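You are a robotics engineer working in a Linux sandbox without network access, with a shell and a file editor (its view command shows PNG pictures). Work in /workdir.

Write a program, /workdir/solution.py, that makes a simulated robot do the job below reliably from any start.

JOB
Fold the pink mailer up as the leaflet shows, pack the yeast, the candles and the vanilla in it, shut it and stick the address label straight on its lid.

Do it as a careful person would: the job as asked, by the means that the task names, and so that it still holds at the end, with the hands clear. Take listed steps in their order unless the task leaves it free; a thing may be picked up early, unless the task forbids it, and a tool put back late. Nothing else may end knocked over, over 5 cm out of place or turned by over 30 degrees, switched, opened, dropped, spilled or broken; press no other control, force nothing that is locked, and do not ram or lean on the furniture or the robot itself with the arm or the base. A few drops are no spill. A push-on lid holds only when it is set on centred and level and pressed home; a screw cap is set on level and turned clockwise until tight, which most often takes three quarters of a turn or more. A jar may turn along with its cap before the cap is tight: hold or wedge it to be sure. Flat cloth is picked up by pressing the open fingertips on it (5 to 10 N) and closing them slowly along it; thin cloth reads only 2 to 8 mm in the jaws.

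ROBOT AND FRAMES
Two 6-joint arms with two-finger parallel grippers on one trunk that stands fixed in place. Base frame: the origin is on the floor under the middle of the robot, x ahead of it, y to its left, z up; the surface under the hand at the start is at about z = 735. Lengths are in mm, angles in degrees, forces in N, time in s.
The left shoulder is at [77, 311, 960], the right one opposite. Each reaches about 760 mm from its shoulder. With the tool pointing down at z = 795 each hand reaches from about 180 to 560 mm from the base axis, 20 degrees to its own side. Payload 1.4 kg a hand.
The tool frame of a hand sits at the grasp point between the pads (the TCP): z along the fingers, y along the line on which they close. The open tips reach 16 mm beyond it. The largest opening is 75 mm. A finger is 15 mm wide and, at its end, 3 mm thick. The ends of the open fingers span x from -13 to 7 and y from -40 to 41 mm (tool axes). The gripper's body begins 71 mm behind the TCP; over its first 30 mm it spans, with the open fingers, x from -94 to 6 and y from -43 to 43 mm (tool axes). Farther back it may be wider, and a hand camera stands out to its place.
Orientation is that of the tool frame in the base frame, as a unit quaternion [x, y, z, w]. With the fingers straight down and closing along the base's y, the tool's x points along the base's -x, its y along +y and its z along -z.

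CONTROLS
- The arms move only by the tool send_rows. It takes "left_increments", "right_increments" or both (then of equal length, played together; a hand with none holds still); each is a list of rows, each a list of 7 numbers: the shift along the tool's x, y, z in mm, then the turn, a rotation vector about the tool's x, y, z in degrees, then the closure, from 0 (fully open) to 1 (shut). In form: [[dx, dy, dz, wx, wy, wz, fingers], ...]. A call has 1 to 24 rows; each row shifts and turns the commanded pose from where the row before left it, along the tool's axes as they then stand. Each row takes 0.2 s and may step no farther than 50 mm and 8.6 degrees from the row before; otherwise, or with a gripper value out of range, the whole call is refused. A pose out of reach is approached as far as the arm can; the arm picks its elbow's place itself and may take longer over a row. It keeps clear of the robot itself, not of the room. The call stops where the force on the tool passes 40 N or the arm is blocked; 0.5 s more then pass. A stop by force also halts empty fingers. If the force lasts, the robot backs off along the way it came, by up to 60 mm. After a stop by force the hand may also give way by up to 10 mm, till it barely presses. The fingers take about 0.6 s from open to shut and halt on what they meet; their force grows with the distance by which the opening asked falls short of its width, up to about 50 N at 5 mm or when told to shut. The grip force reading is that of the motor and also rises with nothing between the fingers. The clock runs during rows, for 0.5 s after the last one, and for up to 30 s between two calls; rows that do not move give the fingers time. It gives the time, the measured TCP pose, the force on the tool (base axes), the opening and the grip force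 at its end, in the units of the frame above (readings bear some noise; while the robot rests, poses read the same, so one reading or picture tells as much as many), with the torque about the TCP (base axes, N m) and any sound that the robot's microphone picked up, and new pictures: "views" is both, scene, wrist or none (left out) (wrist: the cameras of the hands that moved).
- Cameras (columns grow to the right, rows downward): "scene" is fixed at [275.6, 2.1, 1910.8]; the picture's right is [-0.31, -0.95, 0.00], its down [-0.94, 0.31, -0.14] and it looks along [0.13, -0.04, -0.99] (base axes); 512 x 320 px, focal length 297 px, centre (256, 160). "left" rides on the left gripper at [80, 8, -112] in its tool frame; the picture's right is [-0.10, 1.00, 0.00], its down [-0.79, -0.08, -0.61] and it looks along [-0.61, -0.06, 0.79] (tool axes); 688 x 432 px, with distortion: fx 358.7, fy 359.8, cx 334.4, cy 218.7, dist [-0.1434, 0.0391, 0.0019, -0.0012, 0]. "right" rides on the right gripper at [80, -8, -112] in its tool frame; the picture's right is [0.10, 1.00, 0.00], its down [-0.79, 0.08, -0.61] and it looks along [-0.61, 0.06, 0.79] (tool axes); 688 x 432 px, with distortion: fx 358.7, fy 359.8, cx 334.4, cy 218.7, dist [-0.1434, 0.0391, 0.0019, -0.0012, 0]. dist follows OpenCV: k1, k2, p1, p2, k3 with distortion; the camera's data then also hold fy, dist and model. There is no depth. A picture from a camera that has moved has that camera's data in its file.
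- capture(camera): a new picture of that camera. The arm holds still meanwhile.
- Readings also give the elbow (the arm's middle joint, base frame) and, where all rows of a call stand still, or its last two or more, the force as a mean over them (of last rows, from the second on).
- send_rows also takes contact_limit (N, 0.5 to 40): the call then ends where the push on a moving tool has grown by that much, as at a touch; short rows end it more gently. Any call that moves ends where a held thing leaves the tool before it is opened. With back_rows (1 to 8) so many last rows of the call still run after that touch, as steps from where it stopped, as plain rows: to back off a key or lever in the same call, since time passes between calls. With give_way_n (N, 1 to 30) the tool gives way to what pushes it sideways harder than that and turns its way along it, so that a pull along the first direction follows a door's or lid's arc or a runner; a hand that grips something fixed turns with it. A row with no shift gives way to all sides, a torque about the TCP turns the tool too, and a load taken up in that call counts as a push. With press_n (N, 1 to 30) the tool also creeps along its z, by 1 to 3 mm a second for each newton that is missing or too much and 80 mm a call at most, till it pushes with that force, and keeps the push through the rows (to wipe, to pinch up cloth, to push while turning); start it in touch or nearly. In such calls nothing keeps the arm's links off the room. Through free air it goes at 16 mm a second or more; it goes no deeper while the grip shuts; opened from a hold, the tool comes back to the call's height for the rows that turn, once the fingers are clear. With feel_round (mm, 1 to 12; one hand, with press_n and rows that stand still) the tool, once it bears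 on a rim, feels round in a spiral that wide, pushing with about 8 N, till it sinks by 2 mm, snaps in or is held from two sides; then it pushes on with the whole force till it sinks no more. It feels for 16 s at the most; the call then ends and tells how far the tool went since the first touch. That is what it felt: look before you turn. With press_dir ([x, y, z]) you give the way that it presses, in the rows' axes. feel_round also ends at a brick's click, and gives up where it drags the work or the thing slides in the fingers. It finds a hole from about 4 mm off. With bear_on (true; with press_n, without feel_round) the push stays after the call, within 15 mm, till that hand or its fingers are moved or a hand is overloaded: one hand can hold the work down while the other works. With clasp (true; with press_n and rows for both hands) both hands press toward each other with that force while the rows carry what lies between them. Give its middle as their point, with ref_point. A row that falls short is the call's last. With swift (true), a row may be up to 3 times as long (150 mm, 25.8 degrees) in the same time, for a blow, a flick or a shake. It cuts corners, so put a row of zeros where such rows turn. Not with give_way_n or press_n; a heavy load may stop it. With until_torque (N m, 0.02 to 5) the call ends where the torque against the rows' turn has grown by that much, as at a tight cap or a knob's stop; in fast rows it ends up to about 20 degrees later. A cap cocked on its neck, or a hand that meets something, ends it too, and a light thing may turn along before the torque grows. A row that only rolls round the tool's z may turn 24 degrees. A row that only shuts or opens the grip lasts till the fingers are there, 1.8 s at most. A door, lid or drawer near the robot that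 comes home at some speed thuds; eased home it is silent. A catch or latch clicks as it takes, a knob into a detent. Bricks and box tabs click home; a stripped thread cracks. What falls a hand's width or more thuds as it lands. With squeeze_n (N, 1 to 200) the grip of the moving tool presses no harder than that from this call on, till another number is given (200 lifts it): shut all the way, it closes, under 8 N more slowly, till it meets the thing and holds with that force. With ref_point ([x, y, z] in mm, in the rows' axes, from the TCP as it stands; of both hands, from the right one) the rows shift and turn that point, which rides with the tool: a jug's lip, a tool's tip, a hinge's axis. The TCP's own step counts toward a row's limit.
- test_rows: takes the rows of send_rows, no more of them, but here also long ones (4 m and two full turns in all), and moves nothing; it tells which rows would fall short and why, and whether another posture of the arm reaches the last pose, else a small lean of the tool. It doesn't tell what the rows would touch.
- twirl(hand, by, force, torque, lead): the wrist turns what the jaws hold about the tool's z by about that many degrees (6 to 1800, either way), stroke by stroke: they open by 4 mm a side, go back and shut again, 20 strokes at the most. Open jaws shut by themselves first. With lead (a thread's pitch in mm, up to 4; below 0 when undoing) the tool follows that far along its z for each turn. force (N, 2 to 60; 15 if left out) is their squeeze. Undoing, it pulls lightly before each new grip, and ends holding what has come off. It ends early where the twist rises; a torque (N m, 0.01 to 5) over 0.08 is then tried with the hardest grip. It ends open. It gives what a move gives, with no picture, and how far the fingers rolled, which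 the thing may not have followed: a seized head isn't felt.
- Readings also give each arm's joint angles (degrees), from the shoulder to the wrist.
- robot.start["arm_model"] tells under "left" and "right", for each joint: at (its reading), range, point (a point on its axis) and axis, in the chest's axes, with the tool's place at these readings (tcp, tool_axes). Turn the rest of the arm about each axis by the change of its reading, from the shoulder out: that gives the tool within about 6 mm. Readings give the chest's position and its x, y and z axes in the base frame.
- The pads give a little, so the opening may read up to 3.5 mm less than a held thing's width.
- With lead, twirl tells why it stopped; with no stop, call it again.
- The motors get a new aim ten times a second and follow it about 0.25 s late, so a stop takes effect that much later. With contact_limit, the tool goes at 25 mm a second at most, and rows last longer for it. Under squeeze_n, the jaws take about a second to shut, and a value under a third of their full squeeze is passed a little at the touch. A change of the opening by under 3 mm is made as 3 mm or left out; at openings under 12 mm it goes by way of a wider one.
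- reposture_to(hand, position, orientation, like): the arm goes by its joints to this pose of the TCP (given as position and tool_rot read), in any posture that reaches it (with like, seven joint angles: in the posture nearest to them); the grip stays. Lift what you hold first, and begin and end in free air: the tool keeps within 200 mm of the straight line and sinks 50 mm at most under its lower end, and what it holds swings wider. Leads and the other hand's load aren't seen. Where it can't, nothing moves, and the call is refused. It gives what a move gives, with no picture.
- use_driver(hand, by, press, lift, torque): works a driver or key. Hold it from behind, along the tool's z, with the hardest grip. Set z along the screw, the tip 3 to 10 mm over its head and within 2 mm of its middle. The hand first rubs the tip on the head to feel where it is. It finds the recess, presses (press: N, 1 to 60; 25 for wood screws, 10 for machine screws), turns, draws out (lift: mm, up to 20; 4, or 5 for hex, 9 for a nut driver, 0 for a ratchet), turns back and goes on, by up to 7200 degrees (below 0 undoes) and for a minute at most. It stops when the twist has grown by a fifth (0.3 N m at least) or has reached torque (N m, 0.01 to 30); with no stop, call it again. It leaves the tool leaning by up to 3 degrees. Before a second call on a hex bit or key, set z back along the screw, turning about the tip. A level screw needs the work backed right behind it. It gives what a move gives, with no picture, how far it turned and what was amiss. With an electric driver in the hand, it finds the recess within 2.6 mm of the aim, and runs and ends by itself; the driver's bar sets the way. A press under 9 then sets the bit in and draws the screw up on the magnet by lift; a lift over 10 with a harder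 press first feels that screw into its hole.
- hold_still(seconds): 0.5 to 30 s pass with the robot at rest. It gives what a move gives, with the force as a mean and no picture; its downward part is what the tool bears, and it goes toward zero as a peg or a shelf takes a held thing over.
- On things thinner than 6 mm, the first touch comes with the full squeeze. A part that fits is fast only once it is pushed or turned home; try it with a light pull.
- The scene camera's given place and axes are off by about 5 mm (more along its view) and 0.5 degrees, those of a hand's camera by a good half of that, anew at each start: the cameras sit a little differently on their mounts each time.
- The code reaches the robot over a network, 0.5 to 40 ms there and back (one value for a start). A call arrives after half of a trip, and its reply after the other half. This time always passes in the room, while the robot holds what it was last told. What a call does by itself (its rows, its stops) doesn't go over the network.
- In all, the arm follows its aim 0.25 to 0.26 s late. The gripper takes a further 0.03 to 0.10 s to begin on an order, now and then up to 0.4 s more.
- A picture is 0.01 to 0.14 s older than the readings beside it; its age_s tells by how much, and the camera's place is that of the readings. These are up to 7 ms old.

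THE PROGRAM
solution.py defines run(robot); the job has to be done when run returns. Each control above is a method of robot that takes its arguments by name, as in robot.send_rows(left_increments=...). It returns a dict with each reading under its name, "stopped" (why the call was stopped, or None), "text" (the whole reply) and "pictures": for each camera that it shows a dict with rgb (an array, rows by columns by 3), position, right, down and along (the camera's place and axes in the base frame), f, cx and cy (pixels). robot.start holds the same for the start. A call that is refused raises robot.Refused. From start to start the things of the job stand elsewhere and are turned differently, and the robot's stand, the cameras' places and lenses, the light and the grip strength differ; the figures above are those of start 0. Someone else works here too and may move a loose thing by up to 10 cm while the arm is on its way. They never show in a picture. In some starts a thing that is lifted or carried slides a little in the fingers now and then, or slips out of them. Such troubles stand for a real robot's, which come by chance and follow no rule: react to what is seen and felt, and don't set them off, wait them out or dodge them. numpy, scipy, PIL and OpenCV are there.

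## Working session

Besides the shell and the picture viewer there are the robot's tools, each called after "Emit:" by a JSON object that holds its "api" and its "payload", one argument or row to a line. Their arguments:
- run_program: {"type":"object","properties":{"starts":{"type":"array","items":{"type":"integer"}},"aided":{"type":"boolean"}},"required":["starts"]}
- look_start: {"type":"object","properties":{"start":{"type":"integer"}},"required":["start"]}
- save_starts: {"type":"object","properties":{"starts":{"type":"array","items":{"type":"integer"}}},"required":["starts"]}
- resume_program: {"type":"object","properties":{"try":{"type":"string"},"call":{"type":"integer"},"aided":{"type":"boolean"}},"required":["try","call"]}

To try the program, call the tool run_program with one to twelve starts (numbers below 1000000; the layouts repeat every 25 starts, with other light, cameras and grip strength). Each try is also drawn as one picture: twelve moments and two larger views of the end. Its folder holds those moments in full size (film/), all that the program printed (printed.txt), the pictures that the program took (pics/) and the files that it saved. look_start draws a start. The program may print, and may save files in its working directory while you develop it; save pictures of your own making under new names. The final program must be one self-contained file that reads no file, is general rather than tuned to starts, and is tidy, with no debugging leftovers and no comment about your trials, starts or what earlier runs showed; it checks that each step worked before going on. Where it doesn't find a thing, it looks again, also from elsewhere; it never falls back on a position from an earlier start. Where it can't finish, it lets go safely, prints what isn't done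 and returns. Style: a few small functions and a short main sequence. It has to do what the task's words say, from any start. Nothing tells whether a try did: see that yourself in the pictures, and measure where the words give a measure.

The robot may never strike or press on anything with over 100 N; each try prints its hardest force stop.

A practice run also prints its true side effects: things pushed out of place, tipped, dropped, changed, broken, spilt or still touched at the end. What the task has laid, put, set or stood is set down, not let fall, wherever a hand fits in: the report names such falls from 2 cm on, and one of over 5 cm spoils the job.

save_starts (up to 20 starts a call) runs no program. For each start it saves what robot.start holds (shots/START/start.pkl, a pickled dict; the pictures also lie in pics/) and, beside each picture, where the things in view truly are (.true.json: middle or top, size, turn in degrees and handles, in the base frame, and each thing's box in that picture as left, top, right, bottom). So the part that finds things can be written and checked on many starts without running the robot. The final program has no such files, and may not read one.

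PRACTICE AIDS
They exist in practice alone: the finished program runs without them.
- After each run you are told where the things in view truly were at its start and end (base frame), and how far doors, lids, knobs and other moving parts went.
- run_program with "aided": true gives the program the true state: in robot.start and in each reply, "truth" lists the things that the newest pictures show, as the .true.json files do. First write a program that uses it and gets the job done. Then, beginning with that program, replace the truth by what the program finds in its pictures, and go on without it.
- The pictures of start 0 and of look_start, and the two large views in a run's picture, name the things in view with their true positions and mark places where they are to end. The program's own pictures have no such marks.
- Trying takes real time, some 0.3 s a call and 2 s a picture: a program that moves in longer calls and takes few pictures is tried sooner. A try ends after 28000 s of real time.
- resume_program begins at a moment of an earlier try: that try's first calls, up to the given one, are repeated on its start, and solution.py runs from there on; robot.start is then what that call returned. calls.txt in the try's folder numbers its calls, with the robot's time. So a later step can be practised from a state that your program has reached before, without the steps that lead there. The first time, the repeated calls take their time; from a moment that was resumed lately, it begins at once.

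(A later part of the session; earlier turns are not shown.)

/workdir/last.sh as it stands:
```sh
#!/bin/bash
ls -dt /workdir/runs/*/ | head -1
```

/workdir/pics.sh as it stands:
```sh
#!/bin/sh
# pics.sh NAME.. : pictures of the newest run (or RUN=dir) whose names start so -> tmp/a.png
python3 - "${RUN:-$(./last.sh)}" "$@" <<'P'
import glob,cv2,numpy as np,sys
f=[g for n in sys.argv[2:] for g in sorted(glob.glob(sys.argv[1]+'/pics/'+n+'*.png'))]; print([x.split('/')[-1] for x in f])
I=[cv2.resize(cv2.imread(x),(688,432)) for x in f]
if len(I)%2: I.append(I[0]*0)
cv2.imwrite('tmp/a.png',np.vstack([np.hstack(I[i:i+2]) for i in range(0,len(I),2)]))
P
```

```bash
cd /workdir && grep -n "TEXT" runs/080_start18/log.txt runs/080_start22/log.txt | cut -c1-250 | head; sed -n '/== crease the right/,/== lift/p' runs/080_start18/log.txt | cut -c1-200; ls runs/086_start2/pics | grep png | sed -n '50,75p' | paste -sd' '; grep "==" runs/086_start2/log.txt | head -5
```

```text
runs/080_start18/log.txt:16:  #87 TEXT left hand out of reach, row 1 (row 1: the arm would meet the robot's body; short by 16.0 mm and 0.0 degrees)
runs/080_start18/log.txt:17:  #88 TEXT left hand out of reach, row 1 (row 1: the arm would meet the robot's body; short by 3.0 mm and 0.0 degrees)
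runs/080_start18/log.txt:44:  #218 TEXT right hand out of reach, row 10 (row 10: the arm would meet the robot's body; short by 5.0 mm and 1.0 degrees)
runs/080_start18/log.txt:183:  #532 TEXT stopped in row 2 (left hand): the held thing left the tool; the commanded pose is now the measured one
runs/080_start18/log.txt:187:  #539 TEXT stopped in row 2 (left hand): the force on the tool passed its limit at 40 N (the readings are from after the stop); the commanded pose is now the measured one
runs/080_start18/log.txt:192:  #544 TEXT stopped in row 22 (left hand): the force on the tool passed its limit at 41 N (the readings are from after the stop); the commanded pose is now the measured one
runs/080_start18/log.txt:195:  #545 TEXT stopped in row 14 (left hand): the force on the tool passed its limit at 42 N (the readings are from after the stop); the commanded pose is now the measured one
runs/080_start18/log.txt:208:  #575 TEXT stopped in row 2 (left hand): the force on the tool passed its limit at 46 N (the readings are from after the stop); the commanded pose is now the measured one
runs/080_start18/log.txt:223:  #610 TEXT stopped in row 2 (left hand): the held thing left the tool; the commanded pose is now the measured one
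runs/080_start18/log.txt:231:  #623 TEXT stopped in row 3 (left hand): the force on the tool passed its limit at 66 N (the readings are from after the stop); the commanded pose is now the measured one
== crease the right wall  resume call 214  t=293
  #218 TEXT right hand out of reach, row 10 (row 10: the arm would meet the robot's body; short by 5.0 mm and 1.0 degrees)
  #219 pinched r tip -4,167,5 err -4,-1,2 F 1,0,19 w 66.9 M361,29 y-3 t0 Li=22
  #222 rolled r tip -2,175,6 err -2,5,3 F -1,5,16 w 60.2 M361,29 y-3 t0 Li=22 Ri=42
  held True
#232 look9 [361.6  31.3  -2.4] off [-0.3  0.4  0.4] Li=22 Ri=20 
== lift the lid  resume call 233  t=329
207_left.png 210_left.png 213_left.png 217_left.png 220_left.png 223_left.png 226_left.png 231_scene.png 234_right.png 237_right.png 240_right.png 244_right.png 247_right.png 250_right.png 253_right.png 257_right.png 260_right.png 263_right.png 267_scene.png 286_left.png 289_right.png 290_scene.png 307_left.png 310_right.png 311_scene.png 330_left.png
== find the things  resume call 1  t=0
== move the cartons aside  resume call 74  t=82
== lay the blank straight  resume call 126  t=154
== crease the left wall  resume call 235  t=307
== crease the right wall  resume call 298  t=422
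```

```bash
cd /workdir && cat src/d2_set.py src/c2_look.py
```

```text
class Table:
    """What lies on the table, and the place at which the mailer is folded."""

    def __init__(self):
        self.box = Mailer()
        self.cartons = {"yeast": Block("yellow", 75, 50, 0, 20), "candles": Block("blue", 85, 42, 0, 18), "vanilla": Block("green", 66, 46, 0, 18)}
        self.label, self.feeder = Block("white", 85, 60, 75, 75), Block(None, 118, 120, 0, 75)
        self.edge, self.station = 0.0, np.zeros(3)

    def gap(self, thing, state):
        """How near a thing in this state would come to the others."""
        others = [other.footprint(other.state) for other in (self.box, self.feeder, *self.cartons.values()) if other is not thing]
        return cdist(thing.footprint(state), np.vstack(others)).min()


def front_edge(view):
    """The x at which the bright table top begins."""
    light, bare = (view.from_above(image, vec(100, -550, TABLE), 4, 240)[0][:, :80] for image in (view.light, view.free * (view.tints["pink"] < 0)))
    return 108 + 4 * ((light[:, 4:] - light[:, :-4]) * bare[:, 4:] * bare[:, :-4]).sum(0).argmax()


def spot(view, thing, near, reach, headings):
    """Whether a small thing shows within reach of near; if so its state is set."""
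    before = thing.state
    if view and search(view, thing, near, reach, headings) + refine(thing, [view], reaches=(5, 3, 3)) > 1.05:
        return True
    thing.state = before
    return False


def find(bot, table, thing):
    """Look for a carton or the label: with the scene camera, then with that of the hand on its side."""
    arm, y, headings = (bot.right, -450, range(-70, 71, 10)) if thing is table.label else (bot.left, 220, range(-90, 90, 10))
    withdraw(bot, arm)
    if spot(see(bot), thing, vec(table.edge + 290, y), 280, headings):
        return
    for y in (400, 200, 560, 0):
        target = vec(table.edge + 250, arm.side * y, TABLE)
        if spot(see_from(bot, arm, target, hand(180, -15, 0), (400, 360)), thing, target[:2], 230, headings):
            return
    raise Failed(f"nothing {thing.colour} is to be seen")


def survey(bot, table):
    """Find everything, and choose a place for the folding that is clear of the feeder."""
    for arm in bot.arms:
        withdraw(bot, arm)
    view = see(bot)
    table.edge = front_edge(view)
    search(view, table.box, vec(420, -50), 330, range(-180, 180, 6))
    look(bot, table.box)
    calibrate(bot, table.box)
    for thing in (*table.cartons.values(), table.label):
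        find(bot, table, thing)
    table.feeder.state = np.r_[table.label.place.world(40 * X)[:2], table.label.state[2]]
    x = np.clip(bot.origin[0] + 372, table.edge + 72, table.edge + 160)
    table.station = vec(x, np.clip(table.feeder.footprint(table.feeder.state)[:, 1].max() + 350, *(bot.origin[1] + vec(-42, 25))), 0)


def route(bot, table):
    """States through which the blank gets to its station, keeping clear of other things, the table's back and the trunk."""
    box, start, shares = table.box, table.box.state[:3], np.linspace(0, 1, 13)[:, None]
    short = wrap(table.station[2] - start[2])

    def gaps(state):
        xs = box.footprint(state)[:, 0]
        return table.gap(box, state), table.edge + 495 - xs.max(), xs.min() - 130, xs.mean() - table.edge, state[0] - bot.origin[0] - 315

    def cost(path):
        return (np.maximum(wanted - [*map(gaps, path)], 0) ** 2).sum() + 3 * abs(np.diff(path, axis=0)).sum()

    wanted = np.minimum(30, gaps(table.station))
    return min((start + shares * np.r_[table.station[:2] - start[:2], swing] + np.sin(np.pi * shares) * bend
                for swing in (short, short - math.copysign(360, short)) for bend in corners((0, -50, 50), (0, -50, 50), (0,))), key=cost)


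def slide(bot, arms, path):
    """Move hands that press on a thing so that it goes along path, then ease their sideways push."""
    spots = {arm: Place(*path[0]).local(arm.pose.p) for arm in arms}
    ways = {arm: np.zeros(3) for arm in arms}
    for i in range(1, len(path) + 4):
        targets, state = {}, path[min(i, len(path) - 1)]
        for arm in arms:
            p, R, f = arm.aim
            to = np.r_[Place(*state).world(spots[arm])[:2], p[2]]
            if i < len(path):
                ways[arm] = (to - p) / max(8, norm(to - p))
            targets[arm] = Pose(to, R, f[2] * (Z - 0.4 * ways[arm]))
        if i >= len(path) and all(norm(targets[arm].p - arm.pose.p) < 3 for arm in arms):
            break
        rows = max(len(between(arm.aim, targets[arm], 12, 6)) for arm in arms)
        bot.play({arm: between(arm.aim, targets[arm], 12, 6, rows) for arm in arms})
        for arm in arms:
            arm.sync()
        show(bot, arms[-1], Place(0, 0, 0), 'slide', targets[arms[-1]])
    for arm in arms:
        arm.bias *= 0
    bot.play({arm: [Pose(*arm.aim[:2], arm.push * Z)] * 2 for arm in arms})


def drag(bot, table, thing, spots, path, force):
    """Press on these spots of a thing, each with its own hand, and slide it along path as far as that goes."""

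    def works(arm, pose):
        camera = table.feeder.place.local(pose.p + pose.R @ CAMERA)
        return arm.reaches(pose) + 5 * (camera[2] > 105 or abs(camera[:2]).max() > 100)

    with tolerating():
        for arm, spot in spots.items():
            arm.use()
            side, points = Place(0, 0, 0, arm.side), [Place(*state).world(spot + up * Z) for state in path for up in (0, 55)]
            postures = [hand(*posture) for posture in ((90, 0, 35), (90, 0, 12), (120, 0, 15), (150, -10, 15), (150, -35, 25), (110, -30, 40))]
            R = max(postures, key=lambda R: sum(works(arm, Pose(p, side(Z, R).R)) for p in points))
            hold(bot, arm, side, side.local(points[0]), R, force, height=55)
        slide(bot, list(spots), path)
        thing.state[:3] = path[-1]
    for arm in spots:
        rise(bot, arm, 90)
        withdraw(bot, arm)


def at_station(table, slack=1):
    off = table.box.state[:3] - table.station
    return (abs(vec(*off[:2], wrap(off[2]))) < slack * vec(7, 10, 2.5)).all()


def bring_to_station(bot, table, slack=1):
    """Drag the flat blank or the shut box with both hands till it lies at its station."""
    box = table.box
    for attempt in range(10):
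        look(bot, box)
        if at_station(table, slack + attempt / 10):
            box.state[2] = wrap(box.state[2])
            return
        path = route(bot, table)
        path = path[abs(path[:, 2] - path[0, 2]) < 52]
        span = norm(path[-1, :2] - path[0, :2]) + 2 * abs(path[-1, 2] - path[0, 2])
        path = path[np.unique(np.linspace(0, len(path) - 1, int(span / 30) + 2).round().astype(int))]
        size = vec(40, 70, 70) if box["lid"] > 80 else vec(108, 135, CARD)
        across = turn(Z, -(path[0, 2] + path[-1, 2]) / 2) @ Y
        drag(bot, table, box, {arm: (arm.side * across + Z) * size for arm in bot.arms}, path, 8)
    raise Failed("the mailer could not be brought to its working place")


SIGHT = unit((-0.37, 0, 0.93))  # a hand camera's line of sight just over the fingertips, in tool axes
FINGERTIPS = np.array([(4, 38.5, 0), (4, -38.5, 0)])  # the corners of the open tips that it sees, from TIP
POSTURES = [(180, -15, 0), (180, -29, 15), (180, -10, 45), (220, -25, 40), (255, 0, 40), (135, -20, 30),
            (90, 0, 35), (105, -10, 45), (90, -20, 20), (90, -40, 0), (90, 0, 5)]


def see(bot, arm=None):
    """A new view from the scene camera, or from this arm's."""
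    name = arm.name if arm else "scene"
    return View(bot.robot.capture(camera=name)["pictures"][name], bot.arms, arm)


def see_from(bot, arm, target, R, distances):
    """A view of target from the first of these distances at which the open hand can take the axes R."""
    arm.use()
    for distance in distances:
        pose = Pose(target - R @ (arm.mount[0] + distance * SIGHT), R)
        if pose.p[2] > target[2] + 60 and arm.reaches(pose):
            bot.travel(arm, pose, grip=0)
            bot.wait(0.5)
            return see(bot, arm)


def fingertip(view, point):
    """The pixel at which a dark fingertip ends, looked for near where this point should show."""
    u, v = np.int32(view.project(point[None])[0])
    window = cv2.resize(view.light[v - 22:v + 26, u - 24:u + 24], None, fx=4, fy=4, interpolation=cv2.INTER_CUBIC)
    dark, bright = np.percentile(window, 3), np.median(window[:40])
    parts = cv2.connectedComponents(np.uint8(window < (dark + bright) / 2))[1]
    if bright < dark + 120 or not parts[-1].any():
        return np.full(2, np.nan)
    rows, columns = np.nonzero(parts == np.bincount(parts[-1][parts[-1] > 0]).argmax())
    top = np.sort(rows)[min(12, len(rows) - 1)]
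    return (vec(columns[rows < top + 12].mean(), top) + 0.5) / 4 - 0.5 + (u - 24, v - 22)


def adjust(arm, views, box):
    """Fit the arm's calibration to its views of the mailer and of its own fingertips; gives how well they then agree."""

    def tips(view, cal):
        p, R, _ = arm.true_pose(view.q, cal, view.sag)
        return p + view.rest + FINGERTIPS @ R.T

    def scene(cal):
        for view in views:
            view.mount(cal)
        return [(view, box.outlines(view, box.state)) for view in views]

    def tips_off(cal):
        return np.nan_to_num(views[0].project(tips(views[0], cal)) - seen).ravel() / 0.7

    seen = np.ma.median(np.ma.masked_invalid([[fingertip(view, tip) for tip in tips(view, arm.cal)] for view in views]), 0).filled(np.nan)
    spread = np.repeat((3, 3, 15, 2.5, 0.3), 3)
    cal, share = fit(scene, "pink", np.zeros(15), spread, (60, 45, 30, 20, 12, 8, 8), 11, tips_off)
    if share > 0.6:
        arm.cal = cal
    return share


def calibrate(bot, box):
    """Learn where each hand truly is by looking at the flat blank with it from several sides."""
    for arm in bot.arms:
        for _ in range(3):
            before, side = box.state.copy(), Place(0, 0, 0, arm.side)
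            target = np.maximum(box.place.world(50 * X), (430, -np.inf, 0))
            views = [see_from(bot, arm, target, side(Z, hand(*posture)).R, (290, 260, 330)) for posture in POSTURES]
            views = [view for view in views if view]
            withdraw(bot, arm)
            look(bot, box)
            if len(views) > 2 and norm(box.state - before) < 2 and adjust(arm, views, box) > 0.6:
                break
        else:
            raise Failed(f"the {arm.name} hand's camera did not show the blank where expected")


def rise(bot, arm, height=170):
    """Take the load off a hand and lift it straight up."""
    p, R, _ = arm.aim
    arm.bias *= 0
    ups = [Pose(p + up * Z, R) for up in np.linspace(6, max(12, TABLE + height - p[2]), 4)]
    bot.go(arm, *ups[:1], *[pose for pose in ups if arm.solve(pose, arm.q_aim)[1] < 1][-1:])
    arm.busy = False


def let_go(bot, arm):
    """Unload a hand that is at work, open it, and draw it back along its fingers and then up."""
    for aside in (0, 12, 25):
        if arm.busy:
            arm.bias *= 0
            with tolerating():
                bot.go(arm, Pose(arm.pose.p + aside * vec(1, 0.5 * arm.side, 0), arm.aim.R))
            if arm.width > 1.5:
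                bot.jaws(arm, min(75, arm.width + 25), squeeze_n=200)
            p, R, _ = arm.aim
            ways = [Pose(p - back * R[:, 2], R) for back in (65, 40, 15)]
            with tolerating():
                bot.go(arm, next(filter(arm.reaches, ways), Pose(p + 5 * Z, R)), step=15)
                arm.use()
                rise(bot, arm)


def withdraw(bot, arm):
    """Take a raised hand out of the scene camera's sight of the table."""
    arm.use()
    bot.travel(arm, Pose(vec(200, arm.side * 490, TABLE + 240), DOWN), grip=0)


def lookout(bot, arm, box):
    """A view of the mailer from this hand's side."""
    side = box.place.toward(arm)
    return see_from(bot, arm, side.world((-10, 65, 25)), side(Z, hand(105, -10, 35)).R, (400, 370, 340, 310))


def locate(box, views, loose):
    """Fit the mailer to these views: first where it is expected, else wherever it has got to. Gives whether it was found."""
    expected, best = box.state.copy(), (0.5, None)
    for bent in (None, 1, 0.5, 0)[:4 if loose else 2]:
        box.state = expected.copy()
        if bent is not None:
            for name in loose[:1]:
                box[name] *= bent
            search(views[0], box, expected[:2], 130, expected[2] + np.arange(-48, 49, 4))
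        for _ in range(2):
            for name in loose:
                box.scan(views, name, expected[3 + FOLDS.index(name)])
            slack = [6 if name in loose else len(views) * (box[name] != 0) for name in FOLDS]
            share = refine(box, views, np.r_[10, 10, 5, slack * (box.state[3:] < 80)])  # upright panels hardly show in the outline
        if share > best[0] + 0.03:
            best = share, box.state
        if share > 0.75:
            break
    box.state = expected if best[1] is None else best[1]
    return best[1] is not None


def look(bot, box, arms=(), loose=()):
    """Find the mailer anew, with the scene camera and from the lookouts of these arms. The loose folds may stand at any angle."""
    for watchers in (arms, () if arms else bot.arms):
        views = [lookout(bot, arm, box) if arm in watchers else withdraw(bot, arm) for arm in bot.arms]
        if locate(box, [see(bot), *filter(None, views)], loose):
            return
    raise Failed("the mailer is not to be seen as it should be")
```

```bash
cd /workdir && RUN=runs/086_start2 ./pics.sh 207 286
```

```text
['207_left.png', '286_left.png']
```

View /workdir/tmp/a.png

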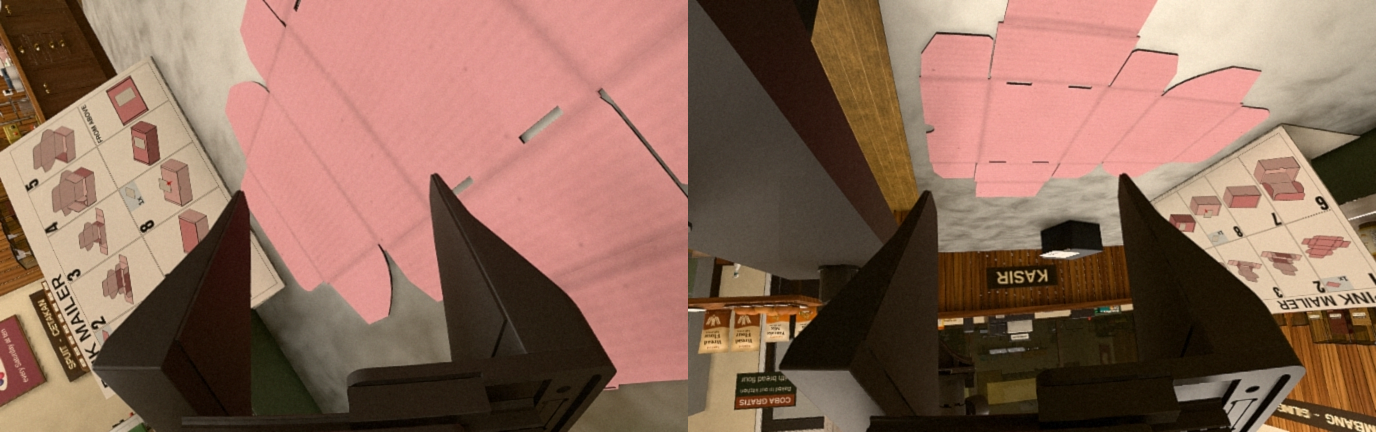

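```bash
cd /workdir && for r in runs/07[89]_start* runs/080_start*; do sed -n '/== lift the lid/,/== push/p' $r/log.txt | grep -E "pinched|rolled" | sed 's/ M[0-9].* t[0-9.]*//; s/resume.*//; s/[LR]i=[0-9]*//g; s/#[0-9]*//' | cut -c1-100 | paste -sd' ' | sed "s/pinched/\n${r##*/} /g; s/  */ /g" | grep start; done; for r in runs/079_start2; do sed -n '/== crease the left/,/== lift/p' $r/log.txt | grep -E "pinched|rolled" | cut -c1-120; done
```

```text
079_start0 r tip 59,116,7 err -1,0,4 F -1,-1,26 w 63.2 rolled r tip 63,117,1 err 0,1,-1 F -1,-1,24 w 61.6 B=51 eRB=3
079_start10 r tip 56,118,6 err -3,2,3 F -4,2,26 w 66.7 rolled r tip 60,119,2 err -0,3,-1 F -1,-1,25 w 61.4 B=51 eRB=8
079_start12 r tip 57,117,5 err -2,1,2 F -2,0,26 w 64.3 rolled r tip 59,115,1 err -3,-1,-2 F -2,1,27 w 61.3 B=51 eRB=8
079_start13 r tip 58,118,3 err -2,2,-0 F -0,-1,24 w 67.0 rolled r tip 60,111,-1 err -1,-5,-4 F 2,-2,22 w 61.4 B=50 eRB=9
079_start14 r tip 58,118,4 err -2,2,1 F -2,-1,26 w 64.4 rolled r tip 58,114,-2 err -3,-2,-5 F 0,-1,25 w 61.2 B=52 eRB=2
079_start16 r tip 56,120,7 err -4,4,4 F -1,-0,26 w 67.3 rolled r tip 58,122,1 err -2,6,-2 F -0,1,26 w 61.4 B=50 eRB=9
079_start2 r tip 56,118,6 err -3,2,3 F -3,1,28 w 66.2 rolled r tip 59,116,2 err -2,0,-1 F -2,-1,26 w 61.3 B=51 eRB=8
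079_start21 r tip 54,117,9 err -5,1,6 F -1,0,27 w 64.0 rolled r tip 60,122,3 err -2,6,0 F -2,1,26 w 61.4 B=50 eRB=9
079_start24 r tip 59,115,5 err -1,-1,2 F -2,2,24 w 62.4 rolled r tip 60,114,1 err -2,-2,-2 F -4,1,29 w 61.4 B=52 eRB=4
079_start3 r tip 56,120,4 err -3,4,1 F -2,1,25 w 66.5 rolled r tip 58,118,-2 err -2,2,-5 F 2,-2,22 w 55.9 
079_start3 r tip 60,119,3 err -2,3,0 F -4,-0,24 w 61.4 rolled r tip 63,117,-0 err -3,1,-3 F 0,-1,24 w 61.6 B=51 
079_start4 r tip 67,118,6 err 7,2,3 F -2,-0,26 w 57.6 rolled r tip 73,119,5 err 8,3,2 F 3,1,21 w 54.7 
079_start4 r tip 71,116,6 err 8,-0,3 F -3,-0,24 w 59.4 rolled r tip 76,116,5 err 9,-0,2 F 3,0,21 w 56.3 
079_start4 r tip 54,118,6 err -3,2,3 F -1,-0,27 w 68.5 rolled r tip 57,120,1 err -0,4,-2 F -1,-0,23 w 56.3 
079_start4 r tip 57,119,6 err -4,3,3 F -2,-0,28 w 62.6 rolled r tip 62,122,3 err -3,6,-0 F 1,-1,24 w 61.4 B=52 eRB=5
079_start7 r tip 57,118,5 err -2,2,2 F -1,1,28 w 63.4 rolled r tip 60,117,1 err -3,1,-2 F -2,0,27 w 61.4 B=52 eRB=3
080_start11 l tip 58,116,5 err -1,0,2 F -0,1,27 w 64.0 rolled l tip 61,116,1 err -1,-0,-2 F 0,-1,25 w 61.4 B=50 eLB=8
080_start15 r tip 58,118,8 err -1,2,5 F -5,0,27 w 63.6 rolled r tip 62,122,4 err -1,6,1 F -3,-0,28 w 61.4 B=53 eRB=2
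080_start16 r tip 55,120,7 err -4,4,4 F -3,0,28 w 66.8 rolled r tip 59,122,1 err -2,6,-2 F 1,0,26 w 61.4 B=51 eRB=10
080_start18 l tip 55,117,7 err -5,1,4 F -4,1,26 w 63.4 rolled l tip 59,117,3 err -3,1,0 F 2,-1,24 w 61.4 B=52 
080_start19 r tip 58,117,6 err -2,1,3 F -2,1,28 w 63.7 rolled r tip 62,120,2 err 0,4,-1 F 1,1,24 w 61.6 B=51 eRB=8
080_start21 l tip 62,117,1 err 3,1,-2 F -3,0,22 w 58.1 rolled l tip 59,112,-3 err -6,-4,-6 F 0,-2,22 w 56.2 
080_start21 l tip 60,118,2 err -2,2,-1 F -0,1,24 w 68.1 rolled l tip 54,115,-6 err -9,-1,-9 F 1,-4,22 w 57.0 
080_start21 l tip 63,117,1 err 6,1,-2 F -3,-0,21 w 56.6 rolled l tip 60,111,-2 err -3,-5,-5 F 1,-2,22 w 54.8 
080_start21 l tip 59,116,2 err -2,-0,-1 F 0,-0,22 w 69.9 rolled l tip 54,112,-5 err -6,-4,-8 F -1,-2,23 w 61.4 B=50 eLB=5
080_start22 r tip 57,116,4 err -2,-0,1 F -1,0,27 w 63.7 rolled r tip 58,113,-1 err -4,-3,-4 F -3,-2,27 w 61.4 B=51 eRB=8
080_start23 r tip 57,118,6 err -3,2,3 F -1,-1,28 w 64.5 rolled r tip 61,119,2 err -1,3,-1 F -2,-0,28 w 61.4 B=52 eRB=6
080_start5 r tip 56,118,6 err -3,2,3 F -1,-1,28 w 65.1 rolled r tip 59,119,2 err -3,3,-1 F -1,-0,26 w 61.4 B=51 eRB=8
080_start6 r tip 58,118,8 err -2,2,5 F -2,1,28 w 64.5 rolled r tip 60,120,1 err -2,4,-2 F -3,-1,25 w 56.4 
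080_start6 r tip 60,116,7 err -2,1,4 F -4,1,26 w 62.0 rolled r tip 64,120,4 err -2,4,1 F -2,1,25 w 61.4 B=52 
080_start8 r tip 54,117,8 err -6,1,5 F -2,1,28 w 68.0 rolled r tip 58,119,2 err -2,3,-1 F -3,2,26 w 61.4 B=51 eRB=10
080_start9 r tip 59,115,4 err -1,-1,1 F -1,-0,23 w 65.1 rolled r tip 60,112,-1 err -1,-4,-4 F 1,-1,23 w 61.4 B=51 eRB=8
  #224 pinched l tip -6,171,2 err -6,3,-1 F -3,-1,28 w 72.6 M356,-50 y1 t0
  #227 rolled l tip -5,165,2 err -5,-1,-1 F -1,-0,24 w 57.8 M356,-50 y1 t0
  #243 pinched l tip -6,173,4 err -6,2,1 F -1,0,25 w 72.9 M356,-48 y1 t0
  #246 rolled l tip -5,167,2 err -5,-3,-1 F -0,-0,22 w 57.2 M356,-47 y1 t0
  #262 pinched l tip -5,168,3 err -5,2,-0 F 0,-0,25 w 71.0 M356,-47 y1 t0
  #265 rolled l tip -3,171,5 err -3,6,2 F -0,3,24 w 62.9 M356,-47 y1 t0 Li=44
  #281 pinched r tip -6,168,3 err -6,0,-0 F -1,-3,27 w 70.5 M355,-48 y1 t0 Li=22
  #284 rolled r tip -2,172,5 err -2,5,2 F -0,-0,23 w 62.1 M355,-48 y1 t0 Li=22 Ri=45
```

```bash
cd /workdir && cat dev/dry2.py | cut -c1-260; cat tmp/ed.py; cat mk.sh; grep -h "^edge" runs/086_*/log.txt; grep -h "^cal" runs/086_start[0-4]/log.txt
```

```text
"""whole-sequence dry run without vision: python3 dev/dry2.py LAYOUT.. (env DX,DY,DH shift the box at each look)"""
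import sys,pickle,os,json,numpy as np
W='/workdir/tmp/dry/'+sys.argv[1]; os.makedirs(W,exist_ok=True); os.chdir(W)
geo={}; exec(open('/workdir/dev/geo.py').read(),geo)
KNOWN=[('raise the front wall','hands'),('stick on the label','feeder'),('raise the front wall','r keepout'),('crease the front wall','r keepout')]*('ALL' not in os.environ)
def one(s):
    open('log.txt','w').close()
    G={}; exec(compile(open('/workdir/tmp/sol_dry.py').read(),'solution.py','exec'),G); D=G['D']; vec=G['vec']
    st=pickle.load(open('/workdir/shots/%d/start.pkl'%s,'rb')); st.pop('truth',None); T={}
    for c in ['scene','right','left']:
        for t in json.load(open(f'/workdir/shots/{s}/pics/000_{c}.true.json'))['things']: T[t['name']]=t
    arms=[G['Arm'](n,st) for n in('left','right')]; v0=G['View'](st['pictures']['scene'],arms); warn={}
    def flag(k,v):
        f=sys._getframe(); names=[]
        while f: names.append(f.f_code.co_name); f=f.f_back
        who=[n for n in names if n not in('flag','send','play','go','travel','send_rows','land','follow','jaws','<listcomp>','<dictcomp>','check','command','see_from','<lambda>')][0]
        k=(D['step'],who,k); warn[k]=min(v,warn.get(k,1e9))
    class Fake:
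        t=0; start=st
        def step(s,dt):
            s.t+=dt; b=D['bot']; r=dict(time_s=s.t,stopped=None,text='heard: click' if D['step'].startswith('lock') and np.linalg.norm(b.left.push+b.right.push)>29 else '',pictures={})
            for a in b.arms:
                q=a.q_aim; p,R=a.chain(q)[:2]; k=a.name+'_'
                r.update({k+'joint angles':list(np.insert(q,2,0)),k+'tool_rot':G['Rotation'].from_matrix(R).as_quat(),k+'position':p-R@G['TIP'],k+'wrist_force':[0,0,0],k+'gripper_width':round(max(9 if D['step'].startswith('lock') else 2.5,75*(1-a.grip)),1)})
            return r
        def send_rows(s,**k): return s.step(.5+.2*len(k.get('left_increments') or k['right_increments']))
        def hold_still(s,seconds): return s.step(seconds)
    pics=[0]
    def see(b,arm=None): pics[0]+=1; return v0
    def search(view,th,*a):
        if not th.state.any(): t=T[G['NAMES'].get(th.colour,'pink mailer')]; th.state=np.r_[*t['centre'][:2],G['wrap'](t['yaw']+90),th.state[3:]]
        return 1
    def look(b,box,arms=(),loose=()):
        for a in arms:
            if not G['lookout'](b,a,box): flag('no lookout '+a.name,0)
        pics[0]+=1
        if D['step'] in('crease the left wall','crease the front wall') and not D.get(D['step']): D[D['step']]=1; box.state[:3]=D['table'].station+[float(os.environ.get(k,0)) for k in('DX','DY','DH')]
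        return box.place
    def adj(a,v,b):
        G['print']('views',len(v))
        if 'CAL' in os.environ:
            import glob
            logs=sorted(glob.glob('/workdir/runs/07[89]_*/log.txt')); L=open(logs[(s*7+int(os.environ['CAL']))%len(logs)]).read().split('\n')
            a.cal=np.array([l for l in L if l.startswith('cal '+a.name)][-1].split('[')[1].strip(']').split(),float)
        return 1
    sp=G['spot']; G['spot']=lambda v,t,n,r,h:r!=15 and sp(v,t,n,r,h); G['keep']=lambda *a:0
    cr=G['crease']; G['crease']=lambda *a:[cr(*a),True][1]
    G.update(see=see,search=search,look=look,refine=lambda *a,**k:1,adjust=adj,holds=lambda *a:True)
    cmd=G['Arm'].steer; last={}
    def command(a,*args):
        out=cmd(a,*args); q=a.q_aim; m=np.minimum(q-a.limits[:,0],a.limits[:,1]-q)
        if m.min()<5: flag('%s J%d'%(a.name[0],m.argmin()),m.min())
        w=round(75*(1-a.grip)/5)*5; P=geo['handpts'](G['Pose'](out.p+out.R@G['TIP'],out.R),w,a.side); near=P[abs(P[:,1])<300,0]
        if len(near) and near.min()<162: flag(a.name[0]+' keepout',near.min())
        p,R,_=a.true_pose(q); P=np.vstack([geo['handpts'](G['Pose'](p,R),w,a.side),geo['armpts'](a,q)]); last[a.side]=P[::3]; tb=D['table']
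        if len(last)==2:
            d=G['cdist'](*last.values()).min()
            if d<20: flag('hands',d)
        if tb.feeder.state.any():
            L=tb.feeder.place.local(P); d=np.linalg.norm(np.maximum(abs(L-[0,0,37.5])-[59,60,37.5],0),axis=1).min()
            if d<10: flag('feeder',d)
            if d<10 and 'V' in os.environ: print(D['step'],'tip',tb.box.place.local(p).round(),'pt',tb.box.place.local(P[np.linalg.norm(np.maximum(abs(L-[0,0,37.5])-[59,60,37.5],0),axis=1).argmin()]).round(),'feeder',tb.feeder.state,d)
        d=(tb.edge+495+(P[:,2]-735)*.55-P[:,0]).min()
        if tb.edge and d<20: flag('leaflet',d)
        if 'travel' in [sys._getframe(i).f_code.co_name for i in(1,2)] or 'let_go' in [sys._getframe(i).f_code.co_name for i in range(4,9)] and p[2]>735+100:
            if tb.box.state.any():
                L=tb.box.place.local(P); F=dict(zip(G['FOLDS'],tb.box.state[3:]))
                if (abs(L[:,1])<280).any():
                    d={n:geo['pdist'](L,F,n).min() for n in G['PANELS']}; n=min(d,key=d.get)
                    if d[n]<14: flag('%s %s'%(a.name[0],n),d[n]); 'V' in os.environ and print(D['step'],n,d[n].round(),'tip',tb.box.place.local(p).round(),'pt',L[geo['pdist'](L,F,n).argmin()].round(),[c.state for c in tb.cartons.values()])
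        return out
    G['Arm'].steer=command; G['_print']=lambda *a,**k:print(*a,**k) if k else None
    f=Fake(); G['run'](f); log=open('log.txt').read().split('\n')
    print('##',s,'t=%.0f calls %d pics %d'%(f.t,D['calls'],pics[0]),*[l for l in log if l.startswith(('edge','FAILED','trouble'))],'views',*[l[6:] for l in log if l.startswith('views')])
    print('  ','; '.join('%s/%s %s %.0f'%(*k,v) for k,v in warn.items() if (k[0],k[2]) not in KNOWN),flush=True)
for s in sys.argv[1:]: one(int(s))
def sub(f,a,b,n=1):
    f='/workdir/'+(f if '/' in f else 'src/'+f+'.py'); s=open(f).read(); assert s.count(a)>=1,(f,a); open(f,'w').write(s.replace(a,b) if n==0 else s.replace(a,b,n))
def func(f,name,new):
    import re
    f='/workdir/src/'+f+'.py'; s=open(f).read(); m=re.search(r'^def %s\(.*?(?=^\n\n\S|\Z)'%name,s,re.S|re.M); assert m,name
    open(f,'w').write(s[:m.start()]+new.lstrip('\n')+s[m.end():])
#!/bin/sh
# mk.sh "devrun arguments" [extra dev file]
cat src/a_core.py src/b_blank.py src/c_see.py src/c2_look.py src/d_fold.py src/d2_set.py src/e_pack.py src/f_lid.py src/g_label.py src/h_main.py dev/dt.py $2 > solution.py
printf '\n\ndef run(robot):\n    devrun(robot,%s)\n' "$1" >> solution.py
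edge 284 station [368.2 -33.3   0. ]
edge 300 station [388.6 -24.2   0. ]
edge 264 station [393.7 -43.5   0. ]
edge 192 station [352.  -39.3   0. ]
edge 200 station [360.  -36.2   0. ]
edge 240 station [375.6 -34.1   0. ]
edge 196 station [356.  -45.8   0. ]
edge 200 station [360.  -38.8   0. ]
edge 252 station [383.2 -40.6   0. ]
edge 196 station [356.    5.7   0. ]
edge 288 station [368.3  -8.8   0. ]
edge 288 station [371.3 -49.5   0. ]
cal left 9 0.88 [ 0.1 -1.7  2.1  2.2 -0.6  1.4  8.1  9.5 -0.6  0.1 -1.3  1.4 -0.3  0.1 -0.1]
cal right 11 0.89 [ -0.6  -1.7   1.6  -2.1  -0.3  -0.2 -15.7   7.8   2.7  -5.5  -0.4   9.4  -0.1   0.1  -0. ]
cal left 10 0.86 [-0.3 -1.1  1.2  2.6 -0.8  1.1  5.   7.3  0.1  0.4 -1.2  0.9 -0.3  0.1 -0.1]
cal right 11 0.90 [ -0.5  -1.3   1.7  -2.4  -0.4  -0.2 -14.7   5.8   4.4  -5.4  -0.1   9.4   0.    0.1   0. ]
cal left 10 0.91 [-0.9 -0.9 -0.   2.5 -2.9  0.1 12.4  6.2 -3.8 -1.3 -0.7  2.4 -0.3  0.2 -0.1]
cal right 11 0.89 [-0.2 -1.4  1.1  3.  -0.7  0.8 20.9  0.4 -2.8 -7.2  0.4  7.6  0.2  0.1  0.1]
cal left 10 0.89 [-0.9 -0.7  0.3  2.2 -2.9  0.  14.   5.2 -1.1 -0.9 -0.5  2.1 -0.2  0.2 -0. ]
cal right 10 0.88 [-0.2 -1.   0.9  2.9 -0.8  0.7 20.5 -1.2 -1.6 -7.3  0.6  7.7  0.3  0.1  0.1]
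cal left 7 0.96 [-0.9 -1.4  0.8 -2.3 -2.5 -2.5 -5.6 -2.5 -0.8 -1.3 -2.3  9.2 -0.1  0.1  0.1]
cal right 10 0.88 [-0.4 -1.2  1.5 -0.5 -1.  -0.   9.7 -5.2  3.8 -3.9  3.7  0.1 -0.1  0.1 -0.1]
cal left 10 0.93 [-1.3 -1.   0.3 -1.9 -2.6 -2.6 -8.2 -4.7  1.8 -1.  -2.6  8.7 -0.2  0.1  0.1]
cal right 10 0.88 [-0.6 -0.9  1.2 -0.2 -0.7 -0.4  7.6 -2.8  3.7 -3.8  3.9  0.  -0.1  0.1 -0.1]
cal left 10 0.90 [ 1.  -1.7  1.2  2.5  1.6 -0.5 14.4 -1.9 -1.3 -0.8 -0.3  4.  -0.5  0.2  0. ]
cal right 10 0.92 [ 0.  -1.2  1.   3.   1.8 -2.8 12.4  3.1 -1.9 -3.5 -0.   3.8  0.2  0.1  0. ]
cal left 10 0.91 [ 0.9 -1.5  1.2  2.4  1.6 -0.5 13.5 -2.2 -0.5 -0.8 -0.2  4.  -0.4  0.1  0. ]
cal right 10 0.88 [-0.1 -1.1  0.7  3.3  1.9 -2.9 10.9  3.8 -2.6 -3.4 -0.2  3.8  0.1  0.1  0. ]
cal left 9 0.93 [-0.2 -1.2  0.2 -0.1 -1.  -0.4 -3.8  7.3 -2.3 -5.7 -0.8  4.7 -0.1 -0.2 -0.1]
cal right 11 0.84 [ 0.8 -1.7  0.9 -0.7  3.  -0.7 -3.6  8.2 -0.8  0.4  0.4 -0.  -0.2  0.1 -0.1]
cal left 10 0.91 [-0.4 -1.  -0.   0.  -1.1 -0.5 -4.5  6.9 -1.3 -5.6 -0.8  4.8 -0.2 -0.2 -0.1]
cal right 10 0.87 [ 0.5 -1.4  0.8 -0.8  3.1 -1.  -4.9 10.7  0.4  0.4  0.7 -0.  -0.1  0.1 -0. ]
```

```bash
cd /workdir && sed -n '/== turn in the right front/,$p' runs/086_start0/log.txt | grep -v "side [0-9]* [lr] tip" | cut -c1-210 | head -70
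```

```text
== turn in the right front ear  resume call 678  t=1082
  #685 gripped r tip -53,123,54 err -4,1,-1 F -1,0,1 w 31.2 M406,-33 y3 t0 Li=20 Ri=20 eLB=90 eLF=90 eRB=89
  #687 turned r tip -52,66,55 err -0,-1,1 F 1,-1,-0 w 2.3 M406,-34 y3 t0 F=87 Li=20 eLB=90 eLF=90 eRB=89 eRF=155
  #690 ear left r tip -31,92,157 err 3,-0,1 F 2,-1,-1 w 22.2 M406,-34 y3 t0 B=59 F=87 Li=20 eLB=90 eLF=90 eRB=89 eRF=90
#701 look27 [407.2 -35.3   2.9] off [-0.3 -1.  -0.1] F=87 B=59 eLF=90 eLB=90 Li=20 eRF=90 eRB=89 Ri=20 
== lock the left wall  resume call 702  t=1129
  #705 gripped r tip 47,104,51 err 0,1,-3 F -0,0,0 w 2.3 M410,-41 y3 t0 B=59 F=86 Ri=20 eLB=90 eRB=89 eRF=89
  #706 anchored r tip 27,99,40 err 4,3,-1 F -3,2,15 w 2.0 M410,-40 y3 t0 B=86 F=86 Ri=20 eLB=90 eRB=91 eRF=89
  #732 pinched w 9.0 F [-3.3  3.5  3.3] at [12.8 97.3 30.1] 90.4 57.3 122.2 tab 92.0 4.2 clicks 0
  #734 leant w 18.3 F [ 2.  -4.2 -1.9] at [-49.8  95.5  28.2] 90.4 48.9 124.4 tab 85.2 5.5 clicks 0
  #736 TEXT stopped in row 4 (left hand): the held thing left the tool; the commanded pose is now the measured one
  #737 TEXT heard: click, click
  #738 pressed w 10.1 F [ 1.5 -9.7 30.2] at [-57.4  91.5  15.9] 89.7 81.3 99.0 tab 91.9 1.6 clicks 2
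  #740 eased w 10.1 F [-0.8 -2.8 30.9] at [-57.1  92.3  15.4] 89.6 91.5 88.8 tab 91.9 0.4 clicks 2
  #741 seated w 10.1 F [-1.7 -0.4 14.5] at [-52.3  93.3  20.8] 89.6 91.3 88.8 tab 91.6 0.4 clicks 2
#756 look28 [414.  -38.    0.2] off [ 1.5 -1.7 -0.8] F=88 B=87(+3) eLF=90 eLB=90 Lo=90 Lt=91 Li=89 eRF=89 eRB=89 Ri=20(+3) 
== lock the right wall  resume call 757  t=1212
  #762 clamped l tip -15,92,50 err -0,-3,0 F -0,-1,20 w 9.0 M412,-40 y1 t0 B=88 F=88 Li=90 Lo=90 Lt=91 eLB=90 eLF=90 eRF=89
  #787 pinched w 9.0 F [-2.7 -3.1  4.2] at [11.2 95.8 30.2] 90.4 57.4 122.1 tab 92.0 4.2 clicks 2
  #789 leant w 17.9 F [ 0.4  2.4 -0.5] at [-51.9  96.2  31.2] 90.4 47.8 124.5 tab 84.1 5.7 clicks 2
  #790 TEXT stopped in row 3 (right hand): the held thing left the tool; the commanded pose is now the measured one
  #792 TEXT stopped in row 16 (right hand): the force on the tool passed its limit at 41 N (the readings are from after the stop); the commanded pose is now the measured one
trouble: stopped in row 16 (right hand): the force on the tool passed its limit at 41 N (the readings are from after the stop); the commanded pose is now the measured one
  #792 eased w 8.6 F [-1.2 -0.6  2.1] at [-54.3  97.7  27.9] 90.4 59.5 120.1 tab 92.0 4.0 clicks 2
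  #793 TEXT stopped in row 15 (right hand): the force on the tool passed its limit at 41 N (the readings are from after the stop); the commanded pose is now the measured one
trouble: stopped in row 15 (right hand): the force on the tool passed its limit at 41 N (the readings are from after the stop); the commanded pose is now the measured one
  #793 eased w 8.6 F [-0.7 -1.2  1.8] at [-52.9  97.5  26.4] 90.4 60.0 119.6 tab 91.9 4.0 clicks 2
  #794 TEXT stopped in row 15 (right hand): the force on the tool passed its limit at 40 N (the readings are from after the stop); the commanded pose is now the measured one
trouble: stopped in row 15 (right hand): the force on the tool passed its limit at 40 N (the readings are from after the stop); the commanded pose is now the measured one
  #794 eased w 8.6 F [-1.8 -0.8  2.2] at [-53.6  96.9  25.5] 90.4 60.1 119.5 tab 91.9 3.9 clicks 2
  #796 pressed w 8.6 F [-7.4  3.3 34. ] at [-51.6  96.6  24. ] 90.3 60.8 118.9 tab 92.0 3.9 clicks 2
  #798 eased w 8.6 F [-8.4 -2.9 32.9] at [-53.3  96.9  23.7] 90.3 60.8 118.8 tab 91.9 3.9 clicks 2
  #800 pressed w 8.6 F [-7.6  1.6 32.6] at [-51.7  97.1  23.5] 90.3 61.2 118.5 tab 92.0 3.8 clicks 2
  #802 eased w 8.6 F [-7.9 -0.6 30.9] at [-52.1  97.2  22.8] 90.3 61.1 118.6 tab 92.0 3.8 clicks 2
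trouble: the side wall's tabs did not click
#817 look29 [422.5 -38.7   2.1] off [ 1.  -0.4  0.1] F=88 B=88 eLF=90 eLB=90 Lo=90 Lt=89 Li=91 eRF=89 eRB=89 Ro=52 Rt=35(-5) Ri=78(+7) 
  #823 clamped l tip -16,91,50 err -1,-4,0 F -0,-0,17 w 9.0 M421,-39 y2 t0 B=88 F=88 Li=92 Lo=90 Lt=89 Rt=35 eLB=90 eRF=89
  #840 pinched w 3.5 F [-0.8 -2.4  2.7] at [24.9 95.1 28.4] 17.5 36.2 87.3 tab 115.2 69.5 clicks 2
trouble: the side wall did not roll in over the ears
#855 look30 [419.5 -40.9   1. ] off [1.  1.4 0. ] F=91 B=88 eLF=90 eLB=90 Lo=90 Lt=88 Li=92 eRF=87 eRB=89 Ro=25 Rt=33(-10) Ri=74(+11) 
  #861 clamped l tip -16,91,50 err -1,-4,0 F -0,-1,18 w 9.0 M418,-43 y1 t0 B=88 F=91 Li=93 Lo=90 Lt=88 Ri=74 eLB=90 eRF=87
  #880 pinched w 2.3 F [-1.3 -1.9  3.4] at [25.2 92.3 33.8] 15.8 34.6 77.5 tab 127.3 78.2 clicks 2
trouble: the side wall did not roll in over the ears
#895 look31 [419.3 -44.9   1.6] off [ 0.8 -0.6 -0.3] F=90 B=88 eLF=90 eLB=90 Lo=90 Lt=86(+4) Li=93(-3) eRF=81(+8) eRB=89 Ro=16 Rt=32 Ri=73 
  #901 clamped l tip -16,91,50 err -1,-4,-0 F -0,-1,15 w 9.0 M419,-47 y2 t0 B=88 F=90 Li=94 Lo=90 Lt=86 Ri=73 eLB=90 eRF=81
  #921 pinched w 2.3 F [-0.7 -1.9  1.1] at [19.5 92.  33.7] 12.3 34.4 77.4 tab 132.3 76.5 clicks 2
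trouble: the side wall did not roll in over the ears
#936 look32 [421.5 -49.2   2.3] off [ 0.1  0.1 -0.7] F=89 B=88 eLF=90 eLB=90 Lo=90 Lt=85(+5) Li=94(-4) eRF=65(+24) eRB=89 Ro=9 Rt=34 Ri=77(+3) 
FAILED lock the right wall #936 the fold stays at 8 degrees ['step'] M421,-49 y3 t0 Li=94 Lo=90 Lt=85 Ri=77 Ro=9 Rt=34 eRF=65
```

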